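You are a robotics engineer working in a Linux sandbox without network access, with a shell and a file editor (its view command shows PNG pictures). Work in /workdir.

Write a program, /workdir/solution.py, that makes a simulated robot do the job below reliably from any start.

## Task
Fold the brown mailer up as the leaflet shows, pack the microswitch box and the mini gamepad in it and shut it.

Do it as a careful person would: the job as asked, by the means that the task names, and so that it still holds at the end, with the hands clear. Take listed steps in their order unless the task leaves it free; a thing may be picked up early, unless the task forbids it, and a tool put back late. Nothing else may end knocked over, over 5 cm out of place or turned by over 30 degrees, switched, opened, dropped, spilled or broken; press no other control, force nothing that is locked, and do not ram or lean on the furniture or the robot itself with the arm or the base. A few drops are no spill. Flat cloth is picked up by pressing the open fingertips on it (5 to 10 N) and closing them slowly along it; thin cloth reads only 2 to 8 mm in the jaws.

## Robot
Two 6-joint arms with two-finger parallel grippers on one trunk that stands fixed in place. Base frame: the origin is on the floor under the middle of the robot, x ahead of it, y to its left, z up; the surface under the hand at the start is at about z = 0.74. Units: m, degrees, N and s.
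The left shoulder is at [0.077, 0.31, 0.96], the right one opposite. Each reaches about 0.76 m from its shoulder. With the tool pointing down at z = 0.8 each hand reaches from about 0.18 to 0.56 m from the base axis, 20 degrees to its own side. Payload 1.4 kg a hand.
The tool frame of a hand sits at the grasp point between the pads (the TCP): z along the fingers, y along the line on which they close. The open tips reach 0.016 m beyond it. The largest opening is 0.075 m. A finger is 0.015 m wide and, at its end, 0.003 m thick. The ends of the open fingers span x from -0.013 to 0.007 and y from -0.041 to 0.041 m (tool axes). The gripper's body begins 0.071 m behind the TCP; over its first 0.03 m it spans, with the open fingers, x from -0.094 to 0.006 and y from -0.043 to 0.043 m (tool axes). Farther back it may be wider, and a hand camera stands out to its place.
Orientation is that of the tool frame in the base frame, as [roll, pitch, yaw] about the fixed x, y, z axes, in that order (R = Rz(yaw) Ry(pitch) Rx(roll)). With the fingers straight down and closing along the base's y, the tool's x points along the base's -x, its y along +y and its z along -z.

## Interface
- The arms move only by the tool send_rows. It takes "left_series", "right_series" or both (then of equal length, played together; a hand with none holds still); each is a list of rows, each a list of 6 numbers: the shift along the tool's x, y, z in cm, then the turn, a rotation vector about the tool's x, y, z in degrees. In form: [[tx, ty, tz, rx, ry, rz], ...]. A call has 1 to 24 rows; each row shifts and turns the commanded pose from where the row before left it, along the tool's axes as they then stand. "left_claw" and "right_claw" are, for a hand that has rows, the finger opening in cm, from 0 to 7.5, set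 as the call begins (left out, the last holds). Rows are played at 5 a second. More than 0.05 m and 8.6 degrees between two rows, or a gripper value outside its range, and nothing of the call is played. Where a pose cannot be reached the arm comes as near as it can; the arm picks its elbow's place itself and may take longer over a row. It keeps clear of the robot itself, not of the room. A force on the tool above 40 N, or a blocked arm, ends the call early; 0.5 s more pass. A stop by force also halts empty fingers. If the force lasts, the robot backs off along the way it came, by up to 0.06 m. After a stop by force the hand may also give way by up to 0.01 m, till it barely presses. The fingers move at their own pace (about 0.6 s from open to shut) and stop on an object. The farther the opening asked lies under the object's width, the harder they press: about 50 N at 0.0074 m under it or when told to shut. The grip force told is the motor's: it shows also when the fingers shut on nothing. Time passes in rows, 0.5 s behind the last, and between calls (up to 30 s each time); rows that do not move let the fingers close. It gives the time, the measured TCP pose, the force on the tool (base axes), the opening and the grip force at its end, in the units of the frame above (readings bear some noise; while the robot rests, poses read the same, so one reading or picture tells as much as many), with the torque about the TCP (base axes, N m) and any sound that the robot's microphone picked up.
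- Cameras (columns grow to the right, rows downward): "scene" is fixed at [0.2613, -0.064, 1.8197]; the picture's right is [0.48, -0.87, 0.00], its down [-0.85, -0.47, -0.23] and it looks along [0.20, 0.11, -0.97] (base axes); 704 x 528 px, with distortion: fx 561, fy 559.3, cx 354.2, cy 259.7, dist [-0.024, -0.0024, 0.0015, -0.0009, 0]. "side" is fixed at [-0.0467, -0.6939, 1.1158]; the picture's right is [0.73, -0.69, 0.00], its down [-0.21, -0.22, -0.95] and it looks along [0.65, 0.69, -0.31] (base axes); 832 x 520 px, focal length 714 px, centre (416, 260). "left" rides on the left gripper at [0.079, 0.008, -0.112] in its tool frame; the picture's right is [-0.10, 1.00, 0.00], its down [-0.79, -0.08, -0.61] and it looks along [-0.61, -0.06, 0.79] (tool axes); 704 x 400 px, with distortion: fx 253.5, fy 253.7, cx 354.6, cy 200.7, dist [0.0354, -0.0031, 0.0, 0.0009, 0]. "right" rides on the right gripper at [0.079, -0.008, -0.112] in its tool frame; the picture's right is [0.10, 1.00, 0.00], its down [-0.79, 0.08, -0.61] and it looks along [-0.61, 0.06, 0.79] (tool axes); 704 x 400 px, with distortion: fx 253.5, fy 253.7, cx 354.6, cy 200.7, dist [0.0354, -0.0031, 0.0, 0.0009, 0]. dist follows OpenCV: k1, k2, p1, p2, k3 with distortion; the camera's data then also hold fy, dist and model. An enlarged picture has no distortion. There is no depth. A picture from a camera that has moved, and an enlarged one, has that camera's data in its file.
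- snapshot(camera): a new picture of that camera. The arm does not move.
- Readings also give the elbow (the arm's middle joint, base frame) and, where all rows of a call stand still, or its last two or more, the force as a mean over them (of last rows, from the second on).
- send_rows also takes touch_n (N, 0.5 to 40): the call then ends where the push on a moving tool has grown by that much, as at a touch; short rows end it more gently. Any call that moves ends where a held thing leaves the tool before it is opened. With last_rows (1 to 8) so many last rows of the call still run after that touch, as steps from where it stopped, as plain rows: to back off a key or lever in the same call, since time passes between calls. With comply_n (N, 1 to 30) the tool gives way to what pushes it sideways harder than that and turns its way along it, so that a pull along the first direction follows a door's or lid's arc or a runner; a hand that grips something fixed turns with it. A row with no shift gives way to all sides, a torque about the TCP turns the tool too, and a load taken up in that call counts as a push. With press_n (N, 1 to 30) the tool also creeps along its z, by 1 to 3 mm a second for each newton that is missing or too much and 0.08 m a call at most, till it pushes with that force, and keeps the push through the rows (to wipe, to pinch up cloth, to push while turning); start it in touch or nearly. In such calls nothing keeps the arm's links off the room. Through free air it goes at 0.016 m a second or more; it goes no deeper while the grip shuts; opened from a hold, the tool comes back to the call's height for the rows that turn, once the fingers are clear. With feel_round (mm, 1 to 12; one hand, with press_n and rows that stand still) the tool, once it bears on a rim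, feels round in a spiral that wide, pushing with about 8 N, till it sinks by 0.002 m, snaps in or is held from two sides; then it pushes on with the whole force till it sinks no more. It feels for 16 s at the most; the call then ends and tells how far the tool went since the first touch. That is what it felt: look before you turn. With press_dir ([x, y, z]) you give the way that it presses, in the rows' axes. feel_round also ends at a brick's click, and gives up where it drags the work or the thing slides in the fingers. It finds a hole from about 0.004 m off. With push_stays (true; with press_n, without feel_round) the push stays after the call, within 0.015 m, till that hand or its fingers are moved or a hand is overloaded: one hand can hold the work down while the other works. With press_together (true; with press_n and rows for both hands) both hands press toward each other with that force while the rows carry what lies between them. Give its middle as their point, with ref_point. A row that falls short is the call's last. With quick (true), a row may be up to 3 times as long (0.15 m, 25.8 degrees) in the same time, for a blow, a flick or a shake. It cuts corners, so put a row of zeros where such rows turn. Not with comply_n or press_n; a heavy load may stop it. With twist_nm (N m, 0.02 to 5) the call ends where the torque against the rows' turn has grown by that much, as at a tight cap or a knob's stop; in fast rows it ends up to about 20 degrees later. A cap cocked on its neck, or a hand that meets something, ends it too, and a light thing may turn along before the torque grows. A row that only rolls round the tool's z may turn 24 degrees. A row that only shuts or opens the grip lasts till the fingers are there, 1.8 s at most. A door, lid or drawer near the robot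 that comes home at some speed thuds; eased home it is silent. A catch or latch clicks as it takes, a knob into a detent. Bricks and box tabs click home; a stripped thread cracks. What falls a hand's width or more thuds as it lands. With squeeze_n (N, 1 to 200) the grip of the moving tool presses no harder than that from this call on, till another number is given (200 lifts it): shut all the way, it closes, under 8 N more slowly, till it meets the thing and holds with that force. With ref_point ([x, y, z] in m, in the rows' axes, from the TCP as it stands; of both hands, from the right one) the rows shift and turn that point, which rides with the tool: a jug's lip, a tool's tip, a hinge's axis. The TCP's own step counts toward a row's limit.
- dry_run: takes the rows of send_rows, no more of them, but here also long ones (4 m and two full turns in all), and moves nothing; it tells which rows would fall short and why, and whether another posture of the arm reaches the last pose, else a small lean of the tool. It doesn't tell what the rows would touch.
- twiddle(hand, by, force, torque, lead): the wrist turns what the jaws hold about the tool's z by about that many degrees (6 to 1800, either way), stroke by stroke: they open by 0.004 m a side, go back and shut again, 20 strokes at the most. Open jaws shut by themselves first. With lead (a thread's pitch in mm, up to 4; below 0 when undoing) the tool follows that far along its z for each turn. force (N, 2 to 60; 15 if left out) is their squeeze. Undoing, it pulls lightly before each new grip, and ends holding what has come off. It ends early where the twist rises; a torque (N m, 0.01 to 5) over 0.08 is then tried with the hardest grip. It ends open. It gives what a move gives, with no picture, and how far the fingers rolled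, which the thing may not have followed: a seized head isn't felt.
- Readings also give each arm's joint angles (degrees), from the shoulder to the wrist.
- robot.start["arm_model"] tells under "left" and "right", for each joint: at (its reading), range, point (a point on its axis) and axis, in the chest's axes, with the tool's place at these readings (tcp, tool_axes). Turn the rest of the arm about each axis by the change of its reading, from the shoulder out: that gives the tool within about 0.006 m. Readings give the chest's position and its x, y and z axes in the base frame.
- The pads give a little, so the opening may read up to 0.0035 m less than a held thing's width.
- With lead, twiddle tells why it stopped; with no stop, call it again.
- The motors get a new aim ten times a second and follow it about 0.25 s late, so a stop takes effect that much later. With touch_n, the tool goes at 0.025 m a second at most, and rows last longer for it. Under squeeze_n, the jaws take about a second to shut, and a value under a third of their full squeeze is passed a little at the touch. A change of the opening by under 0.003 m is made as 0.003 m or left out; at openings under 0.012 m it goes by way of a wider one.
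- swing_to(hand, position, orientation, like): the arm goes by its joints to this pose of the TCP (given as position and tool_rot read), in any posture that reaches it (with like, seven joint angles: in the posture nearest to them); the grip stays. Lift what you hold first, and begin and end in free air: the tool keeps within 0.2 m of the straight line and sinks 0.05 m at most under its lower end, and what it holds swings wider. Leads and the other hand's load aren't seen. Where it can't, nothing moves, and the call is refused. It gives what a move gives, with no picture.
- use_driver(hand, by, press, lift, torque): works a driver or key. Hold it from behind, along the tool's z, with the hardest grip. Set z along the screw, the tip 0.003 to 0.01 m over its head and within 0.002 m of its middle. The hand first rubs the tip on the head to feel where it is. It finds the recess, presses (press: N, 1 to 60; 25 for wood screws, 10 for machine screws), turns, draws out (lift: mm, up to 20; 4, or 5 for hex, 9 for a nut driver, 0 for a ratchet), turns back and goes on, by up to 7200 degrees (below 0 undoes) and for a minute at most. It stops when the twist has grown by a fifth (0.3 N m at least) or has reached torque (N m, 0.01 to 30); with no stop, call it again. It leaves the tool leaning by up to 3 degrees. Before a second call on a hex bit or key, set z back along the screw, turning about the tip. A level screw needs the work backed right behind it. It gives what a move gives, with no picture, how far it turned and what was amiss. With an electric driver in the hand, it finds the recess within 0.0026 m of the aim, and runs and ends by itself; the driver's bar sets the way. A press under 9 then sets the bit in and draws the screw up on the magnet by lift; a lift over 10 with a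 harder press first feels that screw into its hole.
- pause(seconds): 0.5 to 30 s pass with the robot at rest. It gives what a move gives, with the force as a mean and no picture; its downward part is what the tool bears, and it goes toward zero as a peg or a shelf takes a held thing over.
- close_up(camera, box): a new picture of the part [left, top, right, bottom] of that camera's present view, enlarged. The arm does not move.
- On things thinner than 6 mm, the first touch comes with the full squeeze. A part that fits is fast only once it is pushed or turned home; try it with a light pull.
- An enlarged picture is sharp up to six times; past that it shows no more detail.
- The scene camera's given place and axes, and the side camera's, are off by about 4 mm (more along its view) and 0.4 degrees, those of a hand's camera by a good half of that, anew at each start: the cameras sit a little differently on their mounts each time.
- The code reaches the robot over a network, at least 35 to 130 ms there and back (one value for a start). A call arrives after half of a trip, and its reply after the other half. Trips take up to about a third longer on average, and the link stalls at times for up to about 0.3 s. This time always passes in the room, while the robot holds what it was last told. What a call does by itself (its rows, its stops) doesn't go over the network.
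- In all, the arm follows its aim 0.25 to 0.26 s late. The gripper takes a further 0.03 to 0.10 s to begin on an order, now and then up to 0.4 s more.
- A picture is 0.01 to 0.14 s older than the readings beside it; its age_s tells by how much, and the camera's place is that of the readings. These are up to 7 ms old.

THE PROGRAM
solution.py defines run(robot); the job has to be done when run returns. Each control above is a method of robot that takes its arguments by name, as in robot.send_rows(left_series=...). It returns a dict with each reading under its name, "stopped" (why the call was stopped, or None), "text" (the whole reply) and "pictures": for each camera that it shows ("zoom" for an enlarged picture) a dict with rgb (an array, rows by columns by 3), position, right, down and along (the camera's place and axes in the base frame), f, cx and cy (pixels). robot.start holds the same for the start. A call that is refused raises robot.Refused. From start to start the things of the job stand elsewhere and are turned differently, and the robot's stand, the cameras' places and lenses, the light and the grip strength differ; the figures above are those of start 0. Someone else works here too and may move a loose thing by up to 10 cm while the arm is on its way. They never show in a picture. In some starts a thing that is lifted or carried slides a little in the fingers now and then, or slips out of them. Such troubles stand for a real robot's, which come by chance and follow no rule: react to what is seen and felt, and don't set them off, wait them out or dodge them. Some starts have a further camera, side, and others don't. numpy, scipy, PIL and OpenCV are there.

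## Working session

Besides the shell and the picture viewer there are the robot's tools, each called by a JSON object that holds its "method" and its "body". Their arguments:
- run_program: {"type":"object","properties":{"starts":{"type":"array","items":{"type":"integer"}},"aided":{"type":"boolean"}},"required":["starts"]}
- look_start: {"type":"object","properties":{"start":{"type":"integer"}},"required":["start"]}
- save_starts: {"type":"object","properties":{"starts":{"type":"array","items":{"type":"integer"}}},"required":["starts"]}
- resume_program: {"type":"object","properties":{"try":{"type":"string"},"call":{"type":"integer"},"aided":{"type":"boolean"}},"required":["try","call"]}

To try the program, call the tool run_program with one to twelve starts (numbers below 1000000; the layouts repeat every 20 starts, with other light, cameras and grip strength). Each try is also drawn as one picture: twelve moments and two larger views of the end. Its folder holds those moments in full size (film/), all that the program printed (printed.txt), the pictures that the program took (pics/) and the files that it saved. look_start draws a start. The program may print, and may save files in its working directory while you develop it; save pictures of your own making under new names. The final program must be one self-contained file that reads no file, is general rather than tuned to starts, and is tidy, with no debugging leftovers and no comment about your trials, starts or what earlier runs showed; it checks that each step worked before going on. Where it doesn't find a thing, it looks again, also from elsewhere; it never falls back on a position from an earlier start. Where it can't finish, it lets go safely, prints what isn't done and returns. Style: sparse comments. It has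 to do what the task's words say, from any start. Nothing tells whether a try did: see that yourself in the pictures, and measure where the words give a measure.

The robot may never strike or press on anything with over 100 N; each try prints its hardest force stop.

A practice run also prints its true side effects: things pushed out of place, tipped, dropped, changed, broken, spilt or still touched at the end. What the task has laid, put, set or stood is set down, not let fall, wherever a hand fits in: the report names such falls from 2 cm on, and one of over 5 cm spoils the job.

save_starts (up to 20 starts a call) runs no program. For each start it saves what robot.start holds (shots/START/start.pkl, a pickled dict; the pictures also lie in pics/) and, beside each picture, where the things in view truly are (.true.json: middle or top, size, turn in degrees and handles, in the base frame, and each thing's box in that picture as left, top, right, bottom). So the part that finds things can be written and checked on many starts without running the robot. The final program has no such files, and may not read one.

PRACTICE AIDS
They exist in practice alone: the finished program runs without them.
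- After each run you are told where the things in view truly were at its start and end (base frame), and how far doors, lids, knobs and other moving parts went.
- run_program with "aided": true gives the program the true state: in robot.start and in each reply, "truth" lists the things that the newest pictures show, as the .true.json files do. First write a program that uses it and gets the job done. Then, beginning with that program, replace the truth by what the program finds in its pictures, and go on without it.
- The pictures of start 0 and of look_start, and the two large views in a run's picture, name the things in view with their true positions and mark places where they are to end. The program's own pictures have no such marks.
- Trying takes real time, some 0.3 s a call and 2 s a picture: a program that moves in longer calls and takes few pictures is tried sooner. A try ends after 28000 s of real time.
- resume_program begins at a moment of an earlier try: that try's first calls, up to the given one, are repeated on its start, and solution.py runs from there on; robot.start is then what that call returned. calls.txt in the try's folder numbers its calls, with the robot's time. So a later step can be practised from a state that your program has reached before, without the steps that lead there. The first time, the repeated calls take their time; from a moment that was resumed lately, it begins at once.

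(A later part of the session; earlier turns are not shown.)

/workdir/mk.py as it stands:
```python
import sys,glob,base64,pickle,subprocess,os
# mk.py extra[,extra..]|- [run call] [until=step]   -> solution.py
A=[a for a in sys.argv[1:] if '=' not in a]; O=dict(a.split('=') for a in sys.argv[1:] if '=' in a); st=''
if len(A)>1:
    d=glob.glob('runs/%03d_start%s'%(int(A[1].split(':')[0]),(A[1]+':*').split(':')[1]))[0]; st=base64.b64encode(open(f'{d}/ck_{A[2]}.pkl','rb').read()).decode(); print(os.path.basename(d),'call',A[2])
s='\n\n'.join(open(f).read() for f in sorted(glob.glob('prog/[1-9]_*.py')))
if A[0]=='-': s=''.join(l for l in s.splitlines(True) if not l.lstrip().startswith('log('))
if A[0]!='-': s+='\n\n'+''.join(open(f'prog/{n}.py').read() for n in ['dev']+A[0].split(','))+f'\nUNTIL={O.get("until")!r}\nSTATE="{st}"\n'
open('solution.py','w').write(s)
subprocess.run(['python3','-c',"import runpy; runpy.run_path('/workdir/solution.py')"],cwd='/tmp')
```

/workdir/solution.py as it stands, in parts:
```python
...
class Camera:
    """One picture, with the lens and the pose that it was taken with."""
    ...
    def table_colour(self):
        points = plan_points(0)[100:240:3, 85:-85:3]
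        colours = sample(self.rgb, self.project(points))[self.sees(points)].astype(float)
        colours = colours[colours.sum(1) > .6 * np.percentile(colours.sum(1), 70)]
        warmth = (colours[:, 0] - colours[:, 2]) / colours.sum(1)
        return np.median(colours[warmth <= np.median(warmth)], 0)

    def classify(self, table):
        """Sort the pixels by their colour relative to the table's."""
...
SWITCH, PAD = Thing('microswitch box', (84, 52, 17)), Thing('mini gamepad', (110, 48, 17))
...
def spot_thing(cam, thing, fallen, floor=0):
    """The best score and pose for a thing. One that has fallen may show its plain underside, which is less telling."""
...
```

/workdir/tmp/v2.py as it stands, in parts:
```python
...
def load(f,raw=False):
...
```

{"method": "run_program", "body": {"starts": [67,125,139], "aided": true}}

```text
start 67: the program ran to its end; ended at 720 s after 508 calls; force stops 0; side effects: none; picture: runs/102_start67/film.png
truly, at the start (base frame, m): brown mailer middle [0.412, -0.028, 0.741], turned -83.0 degrees; microswitch box middle [0.514, -0.332, 0.748], turned -22.0 degrees; brown mailer inside top [0.416, -0.027, 0.743], turned -83.0 degrees; mini gamepad middle [0.439, 0.347, 0.748], turned -146.0 degrees; brown mailer left front ear middle [0.32, 0.069, 0.741], turned to -0.0 degrees (shut 90.0, open 0.0); brown mailer left inner wall middle [0.389, 0.154, 0.741], turned to -0.0 degrees (shut 90.0, open 0.0); brown mailer left wall top middle [0.393, 0.122, 0.741], turned to -0.0 degrees (shut 90.0, open 0.0); brown mailer left outer wall middle [0.397, 0.089, 0.741], turned to -0.0 degrees (shut 90.0, open 0.0); brown mailer left back ear middle [0.477, 0.089, 0.741], turned to 0.0 degrees (shut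 90.0, open 0.0); brown mailer front wall middle [0.332, -0.038, 0.741], turned to 0.0 degrees (shut 90.0, open 0.0); brown mailer back wall middle [0.493, -0.017, 0.741], turned to -0.0 degrees (shut 90.0, open 0.0); brown mailer left lid wing middle [0.559, 0.091, 0.741], turned to 0.0 degrees (shut 90.0, open 0.0); brown mailer right front ear middle [0.347, -0.144, 0.741], turned to -0.0 degrees (shut 90.0, open 0.0); brown mailer lid middle [0.572, -0.007, 0.741], turned to -0.0 degrees (shut 90.0, open 0.0); brown mailer right outer wall middle [0.428, -0.145, 0.741], turned to -0.0 degrees (shut 90.0, open 0.0); brown mailer right back ear middle [0.505, -0.124, 0.741], turned to 0.0 degrees (shut 90.0, open 0.0)
truly, at the end (base frame, m): brown mailer middle [0.411, 0.006, 0.741], turned -61.0 degrees; microswitch box middle [0.414, 0.005, 0.751], turned 119.0 degrees; brown mailer inside top [0.414, 0.008, 0.743], turned -61.0 degrees; mini gamepad middle [0.411, 0.006, 0.768], turned 120.0 degrees; brown mailer left lid wing middle [0.41, 0.119, 0.851], turned to -0.3 degrees (shut 90.0, open 0.0); brown mailer left wall top middle [0.37, 0.081, 0.801], turned to 90.2 degrees (shut 90.0, open 0.0); brown mailer left back ear middle [0.395, 0.095, 0.77], turned to 89.4 degrees (shut 90.0, open 0.0); brown mailer left outer wall middle [0.368, 0.084, 0.771], turned to 89.5 degrees (shut 90.0, open 0.0); brown mailer right front ear middle [0.426, -0.082, 0.77], turned to 89.4 degrees (shut 90.0, open 0.0); brown mailer left inner wall middle [0.371, 0.078, 0.772], turned to 89.1 degrees (shut 90.0, open 0.0); brown mailer right wall top middle [0.452, -0.068, 0.801], turned to 90.4 degrees (shut 90.0, open 0.0); brown mailer left front ear middle [0.344,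 0.067, 0.77], turned to 89.4 degrees (shut 90.0, open 0.0); brown mailer right outer wall middle [0.453, -0.071, 0.771], turned to 89.5 degrees (shut 90.0, open 0.0); brown mailer right inner wall middle [0.45, -0.065, 0.772], turned to 88.9 degrees (shut 90.0, open 0.0); brown mailer right lid wing middle [0.505, -0.054, 0.851], turned to 0.0 degrees (shut 90.0, open 0.0); brown mailer tuck flap middle [0.46, 0.033, 0.926], turned to 0.0 degrees (shut 90.0, open 0.0)
truly, parts that move: brown mailer left front ear turns from 90 (shut) to 0 (open) degrees: -0 at the start, -0 to 172 on the way, 89.4 at the end; brown mailer left inner wall turns from 90 (shut) to 0 (open) degrees: -0 at the start, -0 to 110.8 on the way, 89.1 at the end; brown mailer left wall top turns from 90 (shut) to 0 (open) degrees: -0 at the start, -0 to 98.5 on the way, 90.2 at the end; brown mailer left outer wall turns from 90 (shut) to 0 (open) degrees: -0 at the start, -0.8 to 90.5 on the way, 89.5 at the end; brown mailer left back ear turns from 90 (shut) to 0 (open) degrees: 0 at the start, -0.5 to 172 on the way, 89.4 at the end; brown mailer front wall turns from 90 (shut) to 0 (open) degrees: 0 at the start, -3.2 to 92.8 on the way, 90 at the end; brown mailer back wall turns from 90 (shut) to 0 (open) degrees: -0 at the start, -0 to 139.5 on the way, 89.4 at the end; brown mailer left lid wing turns from 90 (shut) to 0 (open) degrees: 0 at the start, -0.3 to 0.3 on the way, -0.3 at the end

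start 125: the program ran to its end; ended at 745 s after 528 calls; force stops 0; side effects: none; picture: runs/102_start125/film.png
truly, at the start (base frame, m): brown mailer middle [0.362, 0.068, 0.741], turned -77.0 degrees; microswitch box middle [0.41, -0.213, 0.748], turned -164.0 degrees; brown mailer inside top [0.366, 0.069, 0.743], turned -77.0 degrees; mini gamepad middle [0.527, 0.427, 0.748], turned 86.0 degrees; brown mailer right front ear middle [0.308, -0.054, 0.741], turned to -0.0 degrees (shut 90.0, open 0.0); brown mailer right wall top middle [0.395, -0.079, 0.741], turned to -0.0 degrees (shut 90.0, open 0.0); brown mailer right outer wall middle [0.388, -0.047, 0.741], turned to -0.0 degrees (shut 90.0, open 0.0); brown mailer right inner wall middle [0.402, -0.11, 0.741], turned to -0.0 degrees (shut 90.0, open 0.0); brown mailer front wall middle [0.283, 0.051, 0.741], turned to 0.0 degrees (shut 90.0, open 0.0); brown mailer right back ear middle [0.463, -0.019, 0.741], turned to 0.0 degrees (shut 90.0, open 0.0); brown mailer back wall middle [0.441, 0.086, 0.741], turned to -0.0 degrees (shut 90.0, open 0.0); brown mailer right lid wing middle [0.54, 0.007, 0.741], turned to 0.0 degrees (shut 90.0, open 0.0); brown mailer left front ear middle [0.261, 0.156, 0.741], turned to -0.0 degrees (shut 90.0, open 0.0); brown mailer lid middle [0.518, 0.103, 0.741], turned to -0.0 degrees (shut 90.0, open 0.0); brown mailer left outer wall middle [0.336, 0.183, 0.741], turned to -0.0 degrees (shut 90.0, open 0.0); brown mailer left back ear middle [0.416, 0.19, 0.741], turned to 0.0 degrees (shut 90.0, open 0.0)
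truly, at the end (base frame, m): brown mailer middle [0.409, 0.004, 0.741], turned -62.0 degrees; microswitch box middle [0.41, -0.001, 0.751], turned -61.0 degrees; brown mailer inside top [0.413, 0.006, 0.743], turned -62.0 degrees; mini gamepad middle [0.41, 0.003, 0.768], turned 118.0 degrees; brown mailer left lid wing middle [0.41, 0.116, 0.851], turned to -0.4 degrees (shut 90.0, open 0.0); brown mailer left wall top middle [0.369, 0.079, 0.8], turned to 90.6 degrees (shut 90.0, open 0.0); brown mailer left back ear middle [0.394, 0.093, 0.77], turned to 89.4 degrees (shut 90.0, open 0.0); brown mailer left outer wall middle [0.367, 0.082, 0.771], turned to 89.5 degrees (shut 90.0, open 0.0); brown mailer left inner wall middle [0.37, 0.075, 0.772], turned to 88.7 degrees (shut 90.0, open 0.0); brown mailer left front ear middle [0.343, 0.065, 0.77], turned to 89.4 degrees (shut 90.0, open 0.0); brown mailer lid middle [0.456, 0.03, 0.85], turned to -1.1 degrees (shut 90.0, open 0.0); brown mailer tuck flap middle [0.458, 0.031, 0.926], turned to 0.0 degrees (shut 90.0, open 0.0); brown mailer back wall middle [0.455, 0.029, 0.771], turned to 89.4 degrees (shut 90.0, open 0.0); brown mailer front wall middle [0.364, -0.021, 0.771], turned to 89.9 degrees (shut 90.0, open 0.0); brown mailer right lid wing middle [0.503, -0.057, 0.851], turned to 0.0 degrees (shut 90.0, open 0.0); brown mailer right wall top middle [0.45, -0.071, 0.801], turned to 89.5 degrees (shut 90.0, open 0.0)
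truly, parts that move: brown mailer right front ear turns from 90 (shut) to 0 (open) degrees: -0 at the start, -0 to 171.8 on the way, 89.4 at the end; brown mailer right wall top turns from 90 (shut) to 0 (open) degrees: -0 at the start, -0 to 97.5 on the way, 89.5 at the end; brown mailer right outer wall turns from 90 (shut) to 0 (open) degrees: -0 at the start, -0.5 to 90.5 on the way, 89.5 at the end; brown mailer right inner wall turns from 90 (shut) to 0 (open) degrees: -0 at the start, -0 to 108.4 on the way, 89.8 at the end; brown mailer front wall turns from 90 (shut) to 0 (open) degrees: 0 at the start, -2.4 to 91.6 on the way, 89.9 at the end; brown mailer right back ear turns from 90 (shut) to 0 (open) degrees: 0 at the start, -4.6 to 172 on the way, 89.4 at the end; brown mailer back wall turns from 90 (shut) to 0 (open) degrees: -0 at the start, -0 to 138.1 on the way, 89.4 at the end; brown mailer right lid wing turns from 90 (shut) to 0 (open) degrees: 0 at the start, 0 to 0.1 on the way, 0 at the end

start 139: the program ran to its end; ended at 681 s after 514 calls; force stops 0; side effects: none; picture: runs/102_start139/film.png
truly, at the start (base frame, m): brown mailer middle [0.344, -0.003, 0.741], turned -59.0 degrees; microswitch box middle [0.31, -0.268, 0.748], turned -176.0 degrees; brown mailer inside top [0.348, -0.001, 0.743], turned -59.0 degrees; mini gamepad middle [0.364, 0.342, 0.748], turned 11.0 degrees; brown mailer right front ear middle [0.333, -0.136, 0.741], turned to -0.0 degrees (shut 90.0, open 0.0); brown mailer left outer wall middle [0.283, 0.098, 0.741], turned to -0.0 degrees (shut 90.0, open 0.0); brown mailer left back ear middle [0.356, 0.13, 0.741], turned to 0.0 degrees (shut 90.0, open 0.0); brown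 mailer left wall top middle [0.266, 0.126, 0.741], turned to -0.0 degrees (shut 90.0, open 0.0); brown mailer front wall middle [0.275, -0.045, 0.741], turned to 0.0 degrees (shut 90.0, open 0.0); brown mailer left inner wall middle [0.249, 0.153, 0.741], turned to -0.0 degrees (shut 90.0, open 0.0); brown mailer right outer wall middle [0.406, -0.104, 0.741], turned to -0.0 degrees (shut 90.0, open 0.0); brown mailer right wall top middle [0.423, -0.132, 0.741], turned to -0.0 degrees (shut 90.0, open 0.0); brown mailer left front ear middle [0.22, 0.047, 0.741], turned to -0.0 degrees (shut 90.0, open 0.0); brown mailer left lid wing middle [0.43, 0.165, 0.741], turned to 0.0 degrees (shut 90.0, open 0.0); brown mailer right inner wall middle [0.44, -0.159, 0.741], turned to -0.0 degrees (shut 90.0, open 0.0); brown mailer back wall middle [0.414, 0.039, 0.741], turned to -0.0 degrees (shut 90.0, open 0.0)
truly, at the end (base frame, m): brown mailer middle [0.403, -0.001, 0.741], turned -60.0 degrees; microswitch box middle [0.405, -0.006, 0.751], turned -59.0 degrees; brown mailer inside top [0.407, 0.001, 0.743], turned -60.0 degrees; mini gamepad middle [0.404, 0.006, 0.768], turned -63.0 degrees; brown mailer left lid wing middle [0.401, 0.111, 0.851], turned to 0.2 degrees (shut 90.0, open 0.0); brown mailer left wall top middle [0.361, 0.073, 0.801], turned to 90.1 degrees (shut 90.0, open 0.0); brown mailer left back ear middle [0.387, 0.087, 0.77], turned to 89.4 degrees (shut 90.0, open 0.0); brown mailer left outer wall middle [0.36, 0.076, 0.771], turned to 89.5 degrees (shut 90.0, open 0.0); brown mailer left inner wall middle [0.363, 0.07, 0.772], turned to 89.2 degrees (shut 90.0, open 0.0); brown mailer left front ear middle [0.336, 0.059, 0.77], turned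 to 89.4 degrees (shut 90.0, open 0.0); brown mailer lid middle [0.45, 0.025, 0.85], turned to -1.2 degrees (shut 90.0, open 0.0); brown mailer tuck flap middle [0.452, 0.027, 0.926], turned to 0.0 degrees (shut 90.0, open 0.0); brown mailer back wall middle [0.448, 0.024, 0.771], turned to 89.4 degrees (shut 90.0, open 0.0); brown mailer front wall middle [0.358, -0.027, 0.771], turned to 90.1 degrees (shut 90.0, open 0.0); brown mailer right lid wing middle [0.498, -0.06, 0.851], turned to 0.0 degrees (shut 90.0, open 0.0); brown mailer right wall top middle [0.445, -0.075, 0.801], turned to 89.4 degrees (shut 90.0, open 0.0)
truly, parts that move: brown mailer right front ear turns from 90 (shut) to 0 (open) degrees: -0 at the start, -0 to 167.8 on the way, 89.4 at the end; brown mailer left outer wall turns from 90 (shut) to 0 (open) degrees: -0 at the start, -0.6 to 90.5 on the way, 89.5 at the end; brown mailer left back ear turns from 90 (shut) to 0 (open) degrees: 0 at the start, 0 to 172 on the way, 89.4 at the end; brown mailer left wall top turns from 90 (shut) to 0 (open) degrees: -0 at the start, -0 to 99.3 on the way, 90.1 at the end; brown mailer front wall turns from 90 (shut) to 0 (open) degrees: 0 at the start, -2.1 to 91.2 on the way, 90.1 at the end; brown mailer left inner wall turns from 90 (shut) to 0 (open) degrees: -0 at the start, -0 to 106.9 on the way, 89.2 at the end; brown mailer right outer wall turns from 90 (shut) to 0 (open) degrees: -0 at the start, -0.5 to 90.5 on the way, 89.5 at the end; brown mailer right wall top turns from 90 (shut) to 0 (open) degrees: -0 at the start, -0 to 99 on the way, 89.4 at the end
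```

```bash
cd /workdir; for d in runs/102*; do echo $d; grep -E '^(VIS|MISHAP|ERR|end|INJECT|   now)|\*[0-9]|>> [^h]|thud' $d/log.txt | cut -c1-230; done
```

```text
runs/102_start125
INJECT roll1out
   now w0.0 back=74 base=6 front=52 LO=3 RO=4 |423 -0 -89 
MISHAP the mailer slipped from the hand [('counted', 1900), ('roll_side', 1743), ('roll', 1344)]
== 331 roll_side*2 t487 
INJECT S1
   >> heard: thud
   now w0.0  [('microswit', [0.286, -0.196, 0.748], 0), ('mini game', [0.527, 0.427, 0.748], 0)]
MISHAP the microswitch box is not in the hand [('counted', 1900), ('pack', 1528), ('check_grip', 1956)]
== 477 pack*2 t679 
end back=89 front=90 LBE=89 LFE=89 LI=89 LO=90 LT=91 lid=-1 RBE=89 RFE=89 RI=90 RO=90 RT=90 |409 4 -62
runs/102_start139
== 135 tip_base*2 t145 
INJECT S2
   now w0.0  [('microswit', [0.293, -0.096, 0.748], 0), ('mini game', [0.364, 0.342, 0.748], 0)]
MISHAP the microswitch box is not in the hand [('counted', 1900), ('pack', 1528), ('check_grip', 1956)]
MISHAP the fingers came down on the microswitch box [('counted', 1900), ('pack', 1518), ('pick', 1434)]
== 463 pack*3 t618 
end back=89 front=90 LBE=89 LFE=89 LI=89 LO=90 LT=90 lid=-1 RBE=89 RFE=89 RI=90 RO=90 RT=89 |403 -1 -60
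runs/102_start67
INJECT roll1
   now w0.0 back=75 base=6 front=54 LBE=88 LO=4 RO=4 RT=2 
MISHAP the mailer slipped from the hand [('counted', 1900), ('roll_side', 1743), ('roll', 1344)]
== 314 roll_side*2 t468 
INJECT P1
   >> heard: thud
   now w0.0  [('microswit', [0.415, 0.005, 0.751], 0), ('mini game', [0.296, 0.193, 0.748], 0)]
MISHAP the mini gamepad is not in the hand [('counted', 1900), ('pack', 1528), ('check_grip', 1956)]
== 508 pack*2 t720 
end back=89 front=90 LBE=89 LFE=89 LI=89 LO=90 LT=90 lid=-1 RBE=89 RFE=89 RI=89 RO=90 RT=90 |411 6 -61
```

```bash
cd /workdir; cp -r prog tmp/prog_102; python3 mk.py -; cat > /tmp/t.py <<'E'
import json,runpy,numpy as np
from PIL import Image
G=runpy.run_path('/workdir/solution.py'); globals().update(G)
d='/workdir/runs/101_start139/pics/'
for f in ('551_scene','553_right','552_left'):
    J=json.load(open(d+f+'.json')); J['rgb']=np.array(Image.open(d+f+'.png').convert('RGB')); c=Camera(f[4:],J); c.classify(c.table_colour())
    print(f,spot_thing(c,SWITCH,True),spot_thing(c,SWITCH,False)[0],spot_thing(c,PAD,True),spot_thing(c,PAD,True,20)[0])
E
python3 /tmp/t.py; wc -l solution.py; grep -nE 'log\(|open\(|pickle|traceback|sys\.|truth' solution.py; python3 -m pyflakes solution.py 2>&1 | head; grep -n '#' solution.py; md5sum solution.py; cp solution.py tmp/final_103.py
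```

```text
551_scene (np.float32(0.5825378), array([258., -60.,  90.])) 0.0 (np.float32(0.7454779), array([374. , 344. ,  13.5])) 0.7187836
553_right (np.float32(0.60532343), array([250., -72.,  90.])) 0.0 (np.float32(0.0), array([ 100. , -620. ,  175.5])) 0.0
552_left (np.float32(0.04852031), array([268., -34., 156.])) 0.0 (np.float32(0.7655382), array([376. , 344. ,   7.5])) 0.7024975
1803 solution.py
196:        self.light, self.brown = np.log(total / 3.2), (r - b) / total
python3.13: No module named pyflakes
101:    # degrees per N m: what the servos yield, and what bends beyond the encoders
105:    # joint offsets, camera mount (shift, turn), arm mount (shift, turn)
58022f5cd464ef7835697b3fe711d0c7  solution.py
```

{"method": "run_program", "body": {"starts": [200,201,202,203,204,205,206,207,208,209,210,211], "aided": false}}

```text
start 200: the program ran to its end; ended at 824 s after 557 calls; force stops 0; side effects: none; picture: runs/103_start200/film.png
truly, at the start (base frame, m): brown mailer middle [0.44, -0.079, 0.741], turned -62.0 degrees; microswitch box middle [0.491, -0.357, 0.748], turned 126.0 degrees; brown mailer inside top [0.443, -0.077, 0.743], turned -62.0 degrees; mini gamepad middle [0.504, 0.319, 0.748], turned 45.0 degrees; brown mailer front wall middle [0.369, -0.117, 0.741], turned to 0.0 degrees (shut 90.0, open 0.0); brown mailer right front ear middle [0.42, -0.211, 0.741], turned to -0.0 degrees (shut 90.0, open 0.0); brown mailer right outer wall middle [0.496, -0.183, 0.741], turned to -0.0 degrees (shut 90.0, open 0.0); brown mailer left front ear middle [0.319, -0.022, 0.741], turned to -0.0 degrees (shut 90.0, open 0.0); brown mailer right wall top middle [0.511, -0.212, 0.741], turned to -0.0 degrees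 (shut 90.0, open 0.0); brown mailer left inner wall middle [0.353, 0.082, 0.741], turned to -0.0 degrees (shut 90.0, open 0.0); brown mailer left wall top middle [0.369, 0.054, 0.741], turned to -0.0 degrees (shut 90.0, open 0.0); brown mailer right inner wall middle [0.526, -0.24, 0.741], turned to -0.0 degrees (shut 90.0, open 0.0); brown mailer left outer wall middle [0.384, 0.025, 0.741], turned to -0.0 degrees (shut 90.0, open 0.0); brown mailer back wall middle [0.511, -0.041, 0.741], turned to -0.0 degrees (shut 90.0, open 0.0); brown mailer right back ear middle [0.561, -0.136, 0.741], turned to 0.0 degrees (shut 90.0, open 0.0); brown mailer left back ear middle [0.459, 0.053, 0.741], turned to 0.0 degrees (shut 90.0, open 0.0)
truly, at the end (base frame, m): brown mailer middle [0.401, 0.002, 0.741], turned -85.0 degrees; microswitch box middle [0.398, -0.004, 0.751], turned -87.0 degrees; brown mailer inside top [0.405, 0.003, 0.743], turned -85.0 degrees; mini gamepad middle [0.402, 0.008, 0.768], turned -86.0 degrees; brown mailer left wall top middle [0.394, 0.087, 0.801], turned to 90.2 degrees (shut 90.0, open 0.0); brown mailer right wall top middle [0.408, -0.083, 0.801], turned to 88.9 degrees (shut 90.0, open 0.0); brown mailer left front ear middle [0.365, 0.085, 0.77], turned to 89.4 degrees (shut 90.0, open 0.0); brown mailer left outer wall middle [0.394, 0.091, 0.771], turned to 89.5 degrees (shut 90.0, open 0.0); brown mailer right front ear middle [0.378, -0.085, 0.77], turned to 89.4 degrees (shut 90.0, open 0.0); brown mailer left inner wall middle [0.394, 0.083, 0.772], turned to 89.1 degrees (shut 90.0, open 0.0); brown mailer left lid wing middle [0.396, 0.077, 0.777], turned to 94.7 degrees (shut 90.0, open 0.0); brown mailer right outer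 wall middle [0.408, -0.086, 0.771], turned to 89.5 degrees (shut 90.0, open 0.0); brown mailer left back ear middle [0.423, 0.089, 0.769], turned to 89.5 degrees (shut 90.0, open 0.0); brown mailer right inner wall middle [0.407, -0.079, 0.772], turned to 90.4 degrees (shut 90.0, open 0.0); brown mailer right lid wing middle [0.408, -0.073, 0.777], turned to 92.9 degrees (shut 90.0, open 0.0); brown mailer right back ear middle [0.436, -0.08, 0.769], turned to 89.5 degrees (shut 90.0, open 0.0)
truly, parts that move: brown mailer front wall turns from 90 (shut) to 0 (open) degrees: 0 at the start, -3 to 92.8 on the way, 89.2 at the end; brown mailer right front ear turns from 90 (shut) to 0 (open) degrees: -0 at the start, -0 to 169.2 on the way, 89.4 at the end; brown mailer right outer wall turns from 90 (shut) to 0 (open) degrees: -0 at the start, -0.6 to 90.4 on the way, 89.5 at the end; brown mailer left front ear turns from 90 (shut) to 0 (open) degrees: -0 at the start, -0.1 to 169.7 on the way, 89.4 at the end; brown mailer right wall top turns from 90 (shut) to 0 (open) degrees: -0 at the start, -0 to 99.6 on the way, 88.9 at the end; brown mailer left inner wall turns from 90 (shut) to 0 (open) degrees: -0 at the start, -0 to 107.9 on the way, 89.1 at the end; brown mailer left wall top turns from 90 (shut) to 0 (open) degrees: -0 at the start, -0 to 99.3 on the way, 90.2 at the end; brown mailer right inner wall turns from 90 (shut) to 0 (open) degrees: -0 at the start, -0 to 109.2 on the way, 90.4 at the end
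The mailer is folded, packed and shut.

start 201: the program ran to its end; ended at 862 s after 569 calls; force stops 0; side effects: none; picture: runs/103_start201/film.png
truly, at the start (base frame, m): brown mailer middle [0.431, 0.042, 0.741], turned -82.0 degrees; microswitch box middle [0.471, -0.23, 0.748], turned -154.0 degrees; brown mailer inside top [0.435, 0.043, 0.743], turned -82.0 degrees; mini gamepad middle [0.57, 0.373, 0.748], turned -156.0 degrees; brown mailer left front ear middle [0.337, 0.137, 0.741], turned to -0.0 degrees (shut 90.0, open 0.0); brown mailer left wall top middle [0.409, 0.191, 0.741], turned to -0.0 degrees (shut 90.0, open 0.0); brown mailer left outer wall middle [0.414, 0.159, 0.741], turned to -0.0 degrees (shut 90.0, open 0.0); brown mailer left inner wall middle [0.405, 0.223, 0.741], turned to -0.0 degrees (shut 90.0, open 0.0); brown mailer front wall middle [0.351, 0.031, 0.741], turned to 0.0 degrees (shut 90.0, open 0.0); brown mailer left back ear middle [0.494, 0.16, 0.741], turned to 0.0 degrees (shut 90.0, open 0.0); brown mailer back wall middle [0.511, 0.053, 0.741], turned to -0.0 degrees (shut 90.0, open 0.0); brown mailer left lid wing middle [0.576, 0.162, 0.741], turned to 0.0 degrees (shut 90.0, open 0.0); brown mailer right front ear middle [0.367, -0.076, 0.741], turned to -0.0 degrees (shut 90.0, open 0.0); brown mailer lid middle [0.59, 0.065, 0.741], turned to -0.0 degrees (shut 90.0, open 0.0); brown mailer right outer wall middle [0.447, -0.075, 0.741], turned to -0.0 degrees (shut 90.0, open 0.0); brown mailer right back ear middle [0.525, -0.053, 0.741], turned to 0.0 degrees (shut 90.0, open 0.0)
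truly, at the end (base frame, m): brown mailer middle [0.393, -0.008, 0.741], turned -85.0 degrees; microswitch box middle [0.395, -0.01, 0.751], turned -85.0 degrees; brown mailer inside top [0.397, -0.008, 0.743], turned -85.0 degrees; mini gamepad middle [0.392, -0.002, 0.768], turned 96.0 degrees; brown mailer right wall top middle [0.401, -0.093, 0.801], turned to 90.3 degrees (shut 90.0, open 0.0); brown mailer left wall top middle [0.386, 0.077, 0.801], turned to 89.3 degrees (shut 90.0, open 0.0); brown mailer right front ear middle [0.372, -0.096, 0.77], turned to 89.4 degrees (shut 90.0, open 0.0); brown mailer right outer wall middle [0.402, -0.096, 0.771], turned to 89.5 degrees (shut 90.0, open 0.0); brown mailer left outer wall middle [0.385, 0.08, 0.771], turned to 89.5 degrees (shut 90.0, open 0.0); brown mailer right inner wall middle [0.401, -0.089, 0.772], turned to 89.0 degrees (shut 90.0, open 0.0); brown mailer left front ear middle [0.356, 0.074, 0.77], turned to 89.4 degrees (shut 90.0, open 0.0); brown mailer right lid wing middle [0.402, -0.083, 0.777], turned to 93.9 degrees (shut 90.0, open 0.0); brown mailer left inner wall middle [0.386, 0.073, 0.772], turned to 90.0 degrees (shut 90.0, open 0.0); brown mailer left lid wing middle [0.388, 0.067, 0.777], turned to 93.9 degrees (shut 90.0, open 0.0); brown mailer left back ear middle [0.414, 0.079, 0.769], turned to 89.5 degrees (shut 90.0, open 0.0); brown mailer right back ear middle [0.43, -0.09, 0.769], turned to 89.5 degrees (shut 90.0, open 0.0)
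truly, parts that move: brown mailer left front ear turns from 90 (shut) to 0 (open) degrees: -0 at the start, -0 to 172 on the way, 89.4 at the end; brown mailer left wall top turns from 90 (shut) to 0 (open) degrees: -0 at the start, -0 to 99.4 on the way, 89.3 at the end; brown mailer left outer wall turns from 90 (shut) to 0 (open) degrees: -0 at the start, -0.5 to 90.4 on the way, 89.5 at the end; brown mailer left inner wall turns from 90 (shut) to 0 (open) degrees: -0 at the start, -0 to 109.6 on the way, 90 at the end; brown mailer front wall turns from 90 (shut) to 0 (open) degrees: 0 at the start, -1.6 to 93.4 on the way, 89.2 at the end; brown mailer left back ear turns from 90 (shut) to 0 (open) degrees: 0 at the start, -0.4 to 171.9 on the way, 89.5 at the end; brown mailer back wall turns from 90 (shut) to 0 (open) degrees: -0 at the start, -0 to 139.2 on the way, 91.2 at the end; brown mailer left lid wing turns from 90 (shut) to 0 (open) degrees: 0 at the start, -0.5 to 171.6 on the way, 93.9 at the end
The mailer is folded, packed and shut.

start 202: the program ran to its end; ended at 815 s after 563 calls; force stops 0; side effects: none; picture: runs/103_start202/film.png
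truly, at the start (base frame, m): brown mailer middle [0.248, -0.069, 0.741], turned -105.0 degrees; microswitch box middle [0.338, -0.325, 0.748], turned -64.0 degrees; brown mailer inside top [0.252, -0.07, 0.743], turned -105.0 degrees; mini gamepad middle [0.39, 0.297, 0.748], turned 163.0 degrees; brown mailer left outer wall middle [0.279, 0.045, 0.741], turned to -0.0 degrees (shut 90.0, open 0.0); brown mailer left wall top middle [0.287, 0.076, 0.741], turned to -0.0 degrees (shut 90.0, open 0.0); brown mailer left inner wall middle [0.296, 0.107, 0.741], turned to -0.0 degrees (shut 90.0, open 0.0); brown mailer left front ear middle [0.199, 0.055, 0.741], turned to -0.0 degrees (shut 90.0, open 0.0); brown mailer left back ear middle [0.353, 0.014, 0.741], turned to 0.0 degrees (shut 90.0, open 0.0); brown mailer front wall middle [0.17, -0.048, 0.741], turned to 0.0 degrees (shut 90.0, open 0.0); brown mailer back wall middle [0.326, -0.091, 0.741], turned to -0.0 degrees (shut 90.0, open 0.0); brown mailer right back ear middle [0.296, -0.194, 0.741], turned to 0.0 degrees (shut 90.0, open 0.0); brown mailer right lid wing middle [0.377, -0.206, 0.741], turned to 0.0 degrees (shut 90.0, open 0.0); brown mailer left lid wing middle [0.429, -0.016, 0.741], turned to 0.0 degrees (shut 90.0, open 0.0); brown mailer right outer wall middle [0.217, -0.183, 0.741], turned to -0.0 degrees (shut 90.0, open 0.0); brown mailer right wall top middle [0.208, -0.215, 0.741], turned to -0.0 degrees (shut 90.0, open 0.0)
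truly, at the end (base frame, m): brown mailer middle [0.403, -0.002, 0.741], turned -84.0 degrees; microswitch box middle [0.401, -0.009, 0.751], turned 94.0 degrees; brown mailer inside top [0.407, -0.002, 0.743], turned -84.0 degrees; mini gamepad middle [0.397, -0.008, 0.768], turned 98.0 degrees; brown mailer left wall top middle [0.395, 0.082, 0.801], turned to 90.2 degrees (shut 90.0, open 0.0); brown mailer right wall top middle [0.412, -0.087, 0.801], turned to 89.9 degrees (shut 90.0, open 0.0); yellow t-shirt middle [0.549, 0.467, 0.772], its own corners (two of the hem, then the upper outer ends) [[0.545, 0.546, 0.741], [0.553, 0.474, 0.741], [0.451, 0.418, 0.741], [0.626, 0.522, 0.741]], the middle of its top edge [0.527, 0.383, 0.745], 20% lying open; brown mailer right front ear middle [0.383, -0.09, 0.77], turned to 89.4 degrees (shut 90.0, open 0.0); brown mailer left front ear middle [0.366, 0.079, 0.77], turned to 89.4 degrees (shut 90.0, open 0.0); brown mailer left outer wall middle [0.395, 0.086, 0.771], turned to 89.5 degrees (shut 90.0, open 0.0); brown mailer right outer wall middle [0.412, -0.091, 0.771], turned to 89.5 degrees (shut 90.0, open 0.0); brown mailer left inner wall middle [0.395, 0.079, 0.772], turned to 89.1 degrees (shut 90.0, open 0.0); brown mailer left lid wing middle [0.397, 0.074, 0.777], turned to 91.3 degrees (shut 90.0, open 0.0); brown mailer right inner wall middle [0.412, -0.083, 0.772], turned to 89.4 degrees (shut 90.0, open 0.0); brown mailer right lid wing middle [0.412, -0.077, 0.777], turned to 94.4 degrees (shut 90.0, open 0.0); brown mailer left back ear middle [0.423, 0.085, 0.769], turned to 89.5 degrees (shut 90.0, open 0.0)
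truly, parts that move: brown mailer left outer wall turns from 90 (shut) to 0 (open) degrees: -0 at the start, -0.7 to 90.5 on the way, 89.5 at the end; brown mailer left wall top turns from 90 (shut) to 0 (open) degrees: -0 at the start, -0 to 99.2 on the way, 90.2 at the end; brown mailer left inner wall turns from 90 (shut) to 0 (open) degrees: -0 at the start, -0 to 111.3 on the way, 89.1 at the end; brown mailer left front ear turns from 90 (shut) to 0 (open) degrees: -0 at the start, -0 to 171.9 on the way, 89.4 at the end; brown mailer left back ear turns from 90 (shut) to 0 (open) degrees: 0 at the start, -0.1 to 172 on the way, 89.5 at the end; brown mailer front wall turns from 90 (shut) to 0 (open) degrees: 0 at the start, -3.9 to 91.4 on the way, 89.3 at the end; brown mailer back wall turns from 90 (shut) to 0 (open) degrees: -0 at the start, -0 to 139.4 on the way, 91.2 at the end; brown mailer right back ear turns from 90 (shut) to 0 (open) degrees: 0 at the start, -4.5 to 172 on the way, 89.5 at the end
The mailer is folded, packed and shut.

start 203: the program ran to its end; ended at 772 s after 538 calls; force stops 0; side effects: none; picture: runs/103_start203/film.png
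truly, at the start (base frame, m): brown mailer middle [0.267, -0.097, 0.741], turned -65.0 degrees; microswitch box middle [0.301, -0.399, 0.748], turned -4.0 degrees; brown mailer inside top [0.271, -0.095, 0.743], turned -65.0 degrees; mini gamepad middle [0.382, 0.214, 0.748], turned 122.0 degrees; brown mailer left back ear middle [0.295, 0.034, 0.741], turned to 0.0 degrees (shut 90.0, open 0.0); brown mailer left outer wall middle [0.218, 0.011, 0.741], turned to -0.0 degrees (shut 90.0, open 0.0); brown mailer left wall top middle [0.205, 0.04, 0.741], turned to -0.0 degrees (shut 90.0, open 0.0); brown mailer left inner wall middle [0.191, 0.07, 0.741], turned to -0.0 degrees (shut 90.0, open 0.0); brown mailer left lid wing middle [0.373, 0.059, 0.741], turned to 0.0 degrees (shut 90.0, open 0.0); brown mailer back wall middle [0.341, -0.063, 0.741], turned to -0.0 degrees (shut 90.0, open 0.0); brown mailer left front ear middle [0.15, -0.032, 0.741], turned to -0.0 degrees (shut 90.0, open 0.0); brown mailer lid middle [0.413, -0.03, 0.741], turned to -0.0 degrees (shut 90.0, open 0.0); brown mailer front wall middle [0.194, -0.13, 0.741], turned to 0.0 degrees (shut 90.0, open 0.0); brown mailer right wall top middle [0.33, -0.234, 0.741], turned to -0.0 degrees (shut 90.0, open 0.0); brown mailer right inner wall middle [0.343, -0.263, 0.741], turned to -0.0 degrees (shut 90.0, open 0.0); brown mailer right outer wall middle [0.316, -0.204, 0.741], turned to -0.0 degrees (shut 90.0, open 0.0)
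truly, at the end (base frame, m): brown mailer middle [0.385, -0.007, 0.741], turned -84.0 degrees; microswitch box middle [0.385, -0.012, 0.751], turned 95.0 degrees; brown mailer inside top [0.389, -0.007, 0.743], turned -84.0 degrees; mini gamepad middle [0.382, -0.011, 0.768], turned 96.0 degrees; yellow t-shirt middle [0.549, 0.417, 0.772], its own corners (two of the hem, then the upper outer ends) [[0.545, 0.496, 0.741], [0.553, 0.424, 0.741], [0.451, 0.368, 0.741], [0.626, 0.472, 0.741]], the middle of its top edge [0.527, 0.333, 0.745], 20% lying open; brown mailer right wall top middle [0.395, -0.092, 0.801], turned to 90.4 degrees (shut 90.0, open 0.0); brown mailer left wall top middle [0.376, 0.078, 0.801], turned to 90.0 degrees (shut 90.0, open 0.0); brown mailer right front ear middle [0.366, -0.095, 0.77], turned to 89.4 degrees (shut 90.0, open 0.0); brown mailer right outer wall middle [0.395, -0.095, 0.771], turned to 89.5 degrees (shut 90.0, open 0.0); brown mailer left outer wall middle [0.376, 0.081, 0.771], turned to 89.5 degrees (shut 90.0, open 0.0); brown mailer right inner wall middle [0.394, -0.088, 0.772], turned to 88.9 degrees (shut 90.0, open 0.0); brown mailer left front ear middle [0.347, 0.074, 0.77], turned to 89.4 degrees (shut 90.0, open 0.0); brown mailer right lid wing middle [0.395, -0.082, 0.777], turned to 92.9 degrees (shut 90.0, open 0.0); brown mailer left inner wall middle [0.376, 0.074, 0.772], turned to 89.3 degrees (shut 90.0, open 0.0); brown mailer left lid wing middle [0.378, 0.068, 0.777], turned to 94.5 degrees (shut 90.0, open 0.0); brown mailer left back ear middle [0.404, 0.081, 0.769], turned to 89.5 degrees (shut 90.0, open 0.0)
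truly, parts that move: brown mailer left back ear turns from 90 (shut) to 0 (open) degrees: 0 at the start, -0.1 to 172 on the way, 89.5 at the end; brown mailer left outer wall turns from 90 (shut) to 0 (open) degrees: -0 at the start, -0.6 to 90.5 on the way, 89.5 at the end; brown mailer left wall top turns from 90 (shut) to 0 (open) degrees: -0 at the start, -0 to 99.3 on the way, 90 at the end; brown mailer left inner wall turns from 90 (shut) to 0 (open) degrees: -0 at the start, -0 to 110.3 on the way, 89.3 at the end; brown mailer left lid wing turns from 90 (shut) to 0 (open) degrees: 0 at the start, -0.2 to 172 on the way, 94.5 at the end; brown mailer back wall turns from 90 (shut) to 0 (open) degrees: -0 at the start, -0 to 139.5 on the way, 91.1 at the end; brown mailer left front ear turns from 90 (shut) to 0 (open) degrees: -0 at the start, -0 to 169.5 on the way, 89.4 at the end; brown mailer lid turns from 90 (shut) to 0 (open) degrees: -0 at the start, -6.7 to 91.5 on the way, 91.5 at the end
The mailer is folded, packed and shut.

start 204: the program ran to its end; ended at 834 s after 545 calls; force stops 0; side effects: none; picture: runs/103_start204/film.png
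truly, at the start (base frame, m): brown mailer middle [0.33, -0.089, 0.741], turned -63.0 degrees; microswitch box middle [0.398, -0.352, 0.748], turned 110.0 degrees; brown mailer inside top [0.333, -0.087, 0.743], turned -63.0 degrees; mini gamepad middle [0.413, 0.273, 0.748], turned 14.0 degrees; brown mailer left inner wall middle [0.245, 0.073, 0.741], turned to -0.0 degrees (shut 90.0, open 0.0); brown mailer left wall top middle [0.26, 0.045, 0.741], turned to -0.0 degrees (shut 90.0, open 0.0); brown mailer left outer wall middle [0.275, 0.015, 0.741], turned to -0.0 degrees (shut 90.0, open 0.0); brown mailer right front ear middle [0.308, -0.221, 0.741], turned to -0.0 degrees (shut 90.0, open 0.0); brown mailer left back ear middle [0.351, 0.043, 0.741], turned to 0.0 degrees (shut 90.0, open 0.0); brown mailer right outer wall middle [0.384, -0.194, 0.741], turned to -0.0 degrees (shut 90.0, open 0.0); brown mailer right wall top middle [0.399, -0.223, 0.741], turned to -0.0 degrees (shut 90.0, open 0.0); brown mailer left front ear middle [0.209, -0.031, 0.741], turned to -0.0 degrees (shut 90.0, open 0.0); brown mailer right inner wall middle [0.414, -0.252, 0.741], turned to -0.0 degrees (shut 90.0, open 0.0); brown mailer front wall middle [0.258, -0.126, 0.741], turned to 0.0 degrees (shut 90.0, open 0.0); brown mailer left lid wing middle [0.427, 0.072, 0.741], turned to 0.0 degrees (shut 90.0, open 0.0); brown mailer right back ear middle [0.45, -0.148, 0.741], turned to 0.0 degrees (shut 90.0, open 0.0)
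truly, at the end (base frame, m): brown mailer middle [0.389, -0.009, 0.741], turned -84.0 degrees; microswitch box middle [0.388, -0.014, 0.751], turned -85.0 degrees; brown mailer inside top [0.393, -0.009, 0.743], turned -84.0 degrees; mini gamepad middle [0.387, -0.006, 0.768], turned -86.0 degrees; brown mailer right wall top middle [0.398, -0.094, 0.801], turned to 89.5 degrees (shut 90.0, open 0.0); yellow t-shirt middle [0.549, 0.467, 0.772], its own corners (two of the hem, then the upper outer ends) [[0.545, 0.546, 0.741], [0.553, 0.474, 0.741], [0.451, 0.418, 0.741], [0.626, 0.522, 0.741]], the middle of its top edge [0.527, 0.383, 0.745], 20% lying open; brown mailer left wall top middle [0.381, 0.075, 0.801], turned to 90.0 degrees (shut 90.0, open 0.0); brown mailer right front ear middle [0.369, -0.097, 0.77], turned to 89.4 degrees (shut 90.0, open 0.0); brown mailer right outer wall middle [0.398, -0.098, 0.771], turned to 89.5 degrees (shut 90.0, open 0.0); brown mailer right inner wall middle [0.397, -0.09, 0.772], turned to 89.8 degrees (shut 90.0, open 0.0); brown mailer left outer wall middle [0.381, 0.079, 0.771], turned to 89.5 degrees (shut 90.0, open 0.0); brown mailer left front ear middle [0.352, 0.072, 0.77], turned to 89.4 degrees (shut 90.0, open 0.0); brown mailer right lid wing middle [0.398, -0.085, 0.777], turned to 93.2 degrees (shut 90.0, open 0.0); brown mailer left inner wall middle [0.381, 0.072, 0.772], turned to 89.3 degrees (shut 90.0, open 0.0); brown mailer left lid wing middle [0.383, 0.066, 0.777], turned to 93.0 degrees (shut 90.0, open 0.0); brown mailer right back ear middle [0.426, -0.091, 0.769], turned to 89.5 degrees (shut 90.0, open 0.0)
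truly, parts that move: brown mailer left inner wall turns from 90 (shut) to 0 (open) degrees: -0 at the start, -0 to 107.9 on the way, 89.3 at the end; brown mailer left wall top turns from 90 (shut) to 0 (open) degrees: -0 at the start, -0 to 99 on the way, 90 at the end; brown mailer left outer wall turns from 90 (shut) to 0 (open) degrees: -0 at the start, -0 to 90.5 on the way, 89.5 at the end; brown mailer right front ear turns from 90 (shut) to 0 (open) degrees: -0 at the start, -0 to 171.9 on the way, 89.4 at the end; brown mailer left back ear turns from 90 (shut) to 0 (open) degrees: 0 at the start, 0 to 171.4 on the way, 89.5 at the end; brown mailer right outer wall turns from 90 (shut) to 0 (open) degrees: -0 at the start, -0 to 91.1 on the way, 89.5 at the end; brown mailer right wall top turns from 90 (shut) to 0 (open) degrees: -0 at the start, -0 to 90.4 on the way, 89.5 at the end; brown mailer left front ear turns from 90 (shut) to 0 (open) degrees: -0 at the start, -0 to 170.4 on the way, 89.4 at the end
The mailer is folded, packed and shut.

start 205: the program ran to its end; ended at 837 s after 550 calls; force stops 0; side effects: none; picture: runs/103_start205/film.png
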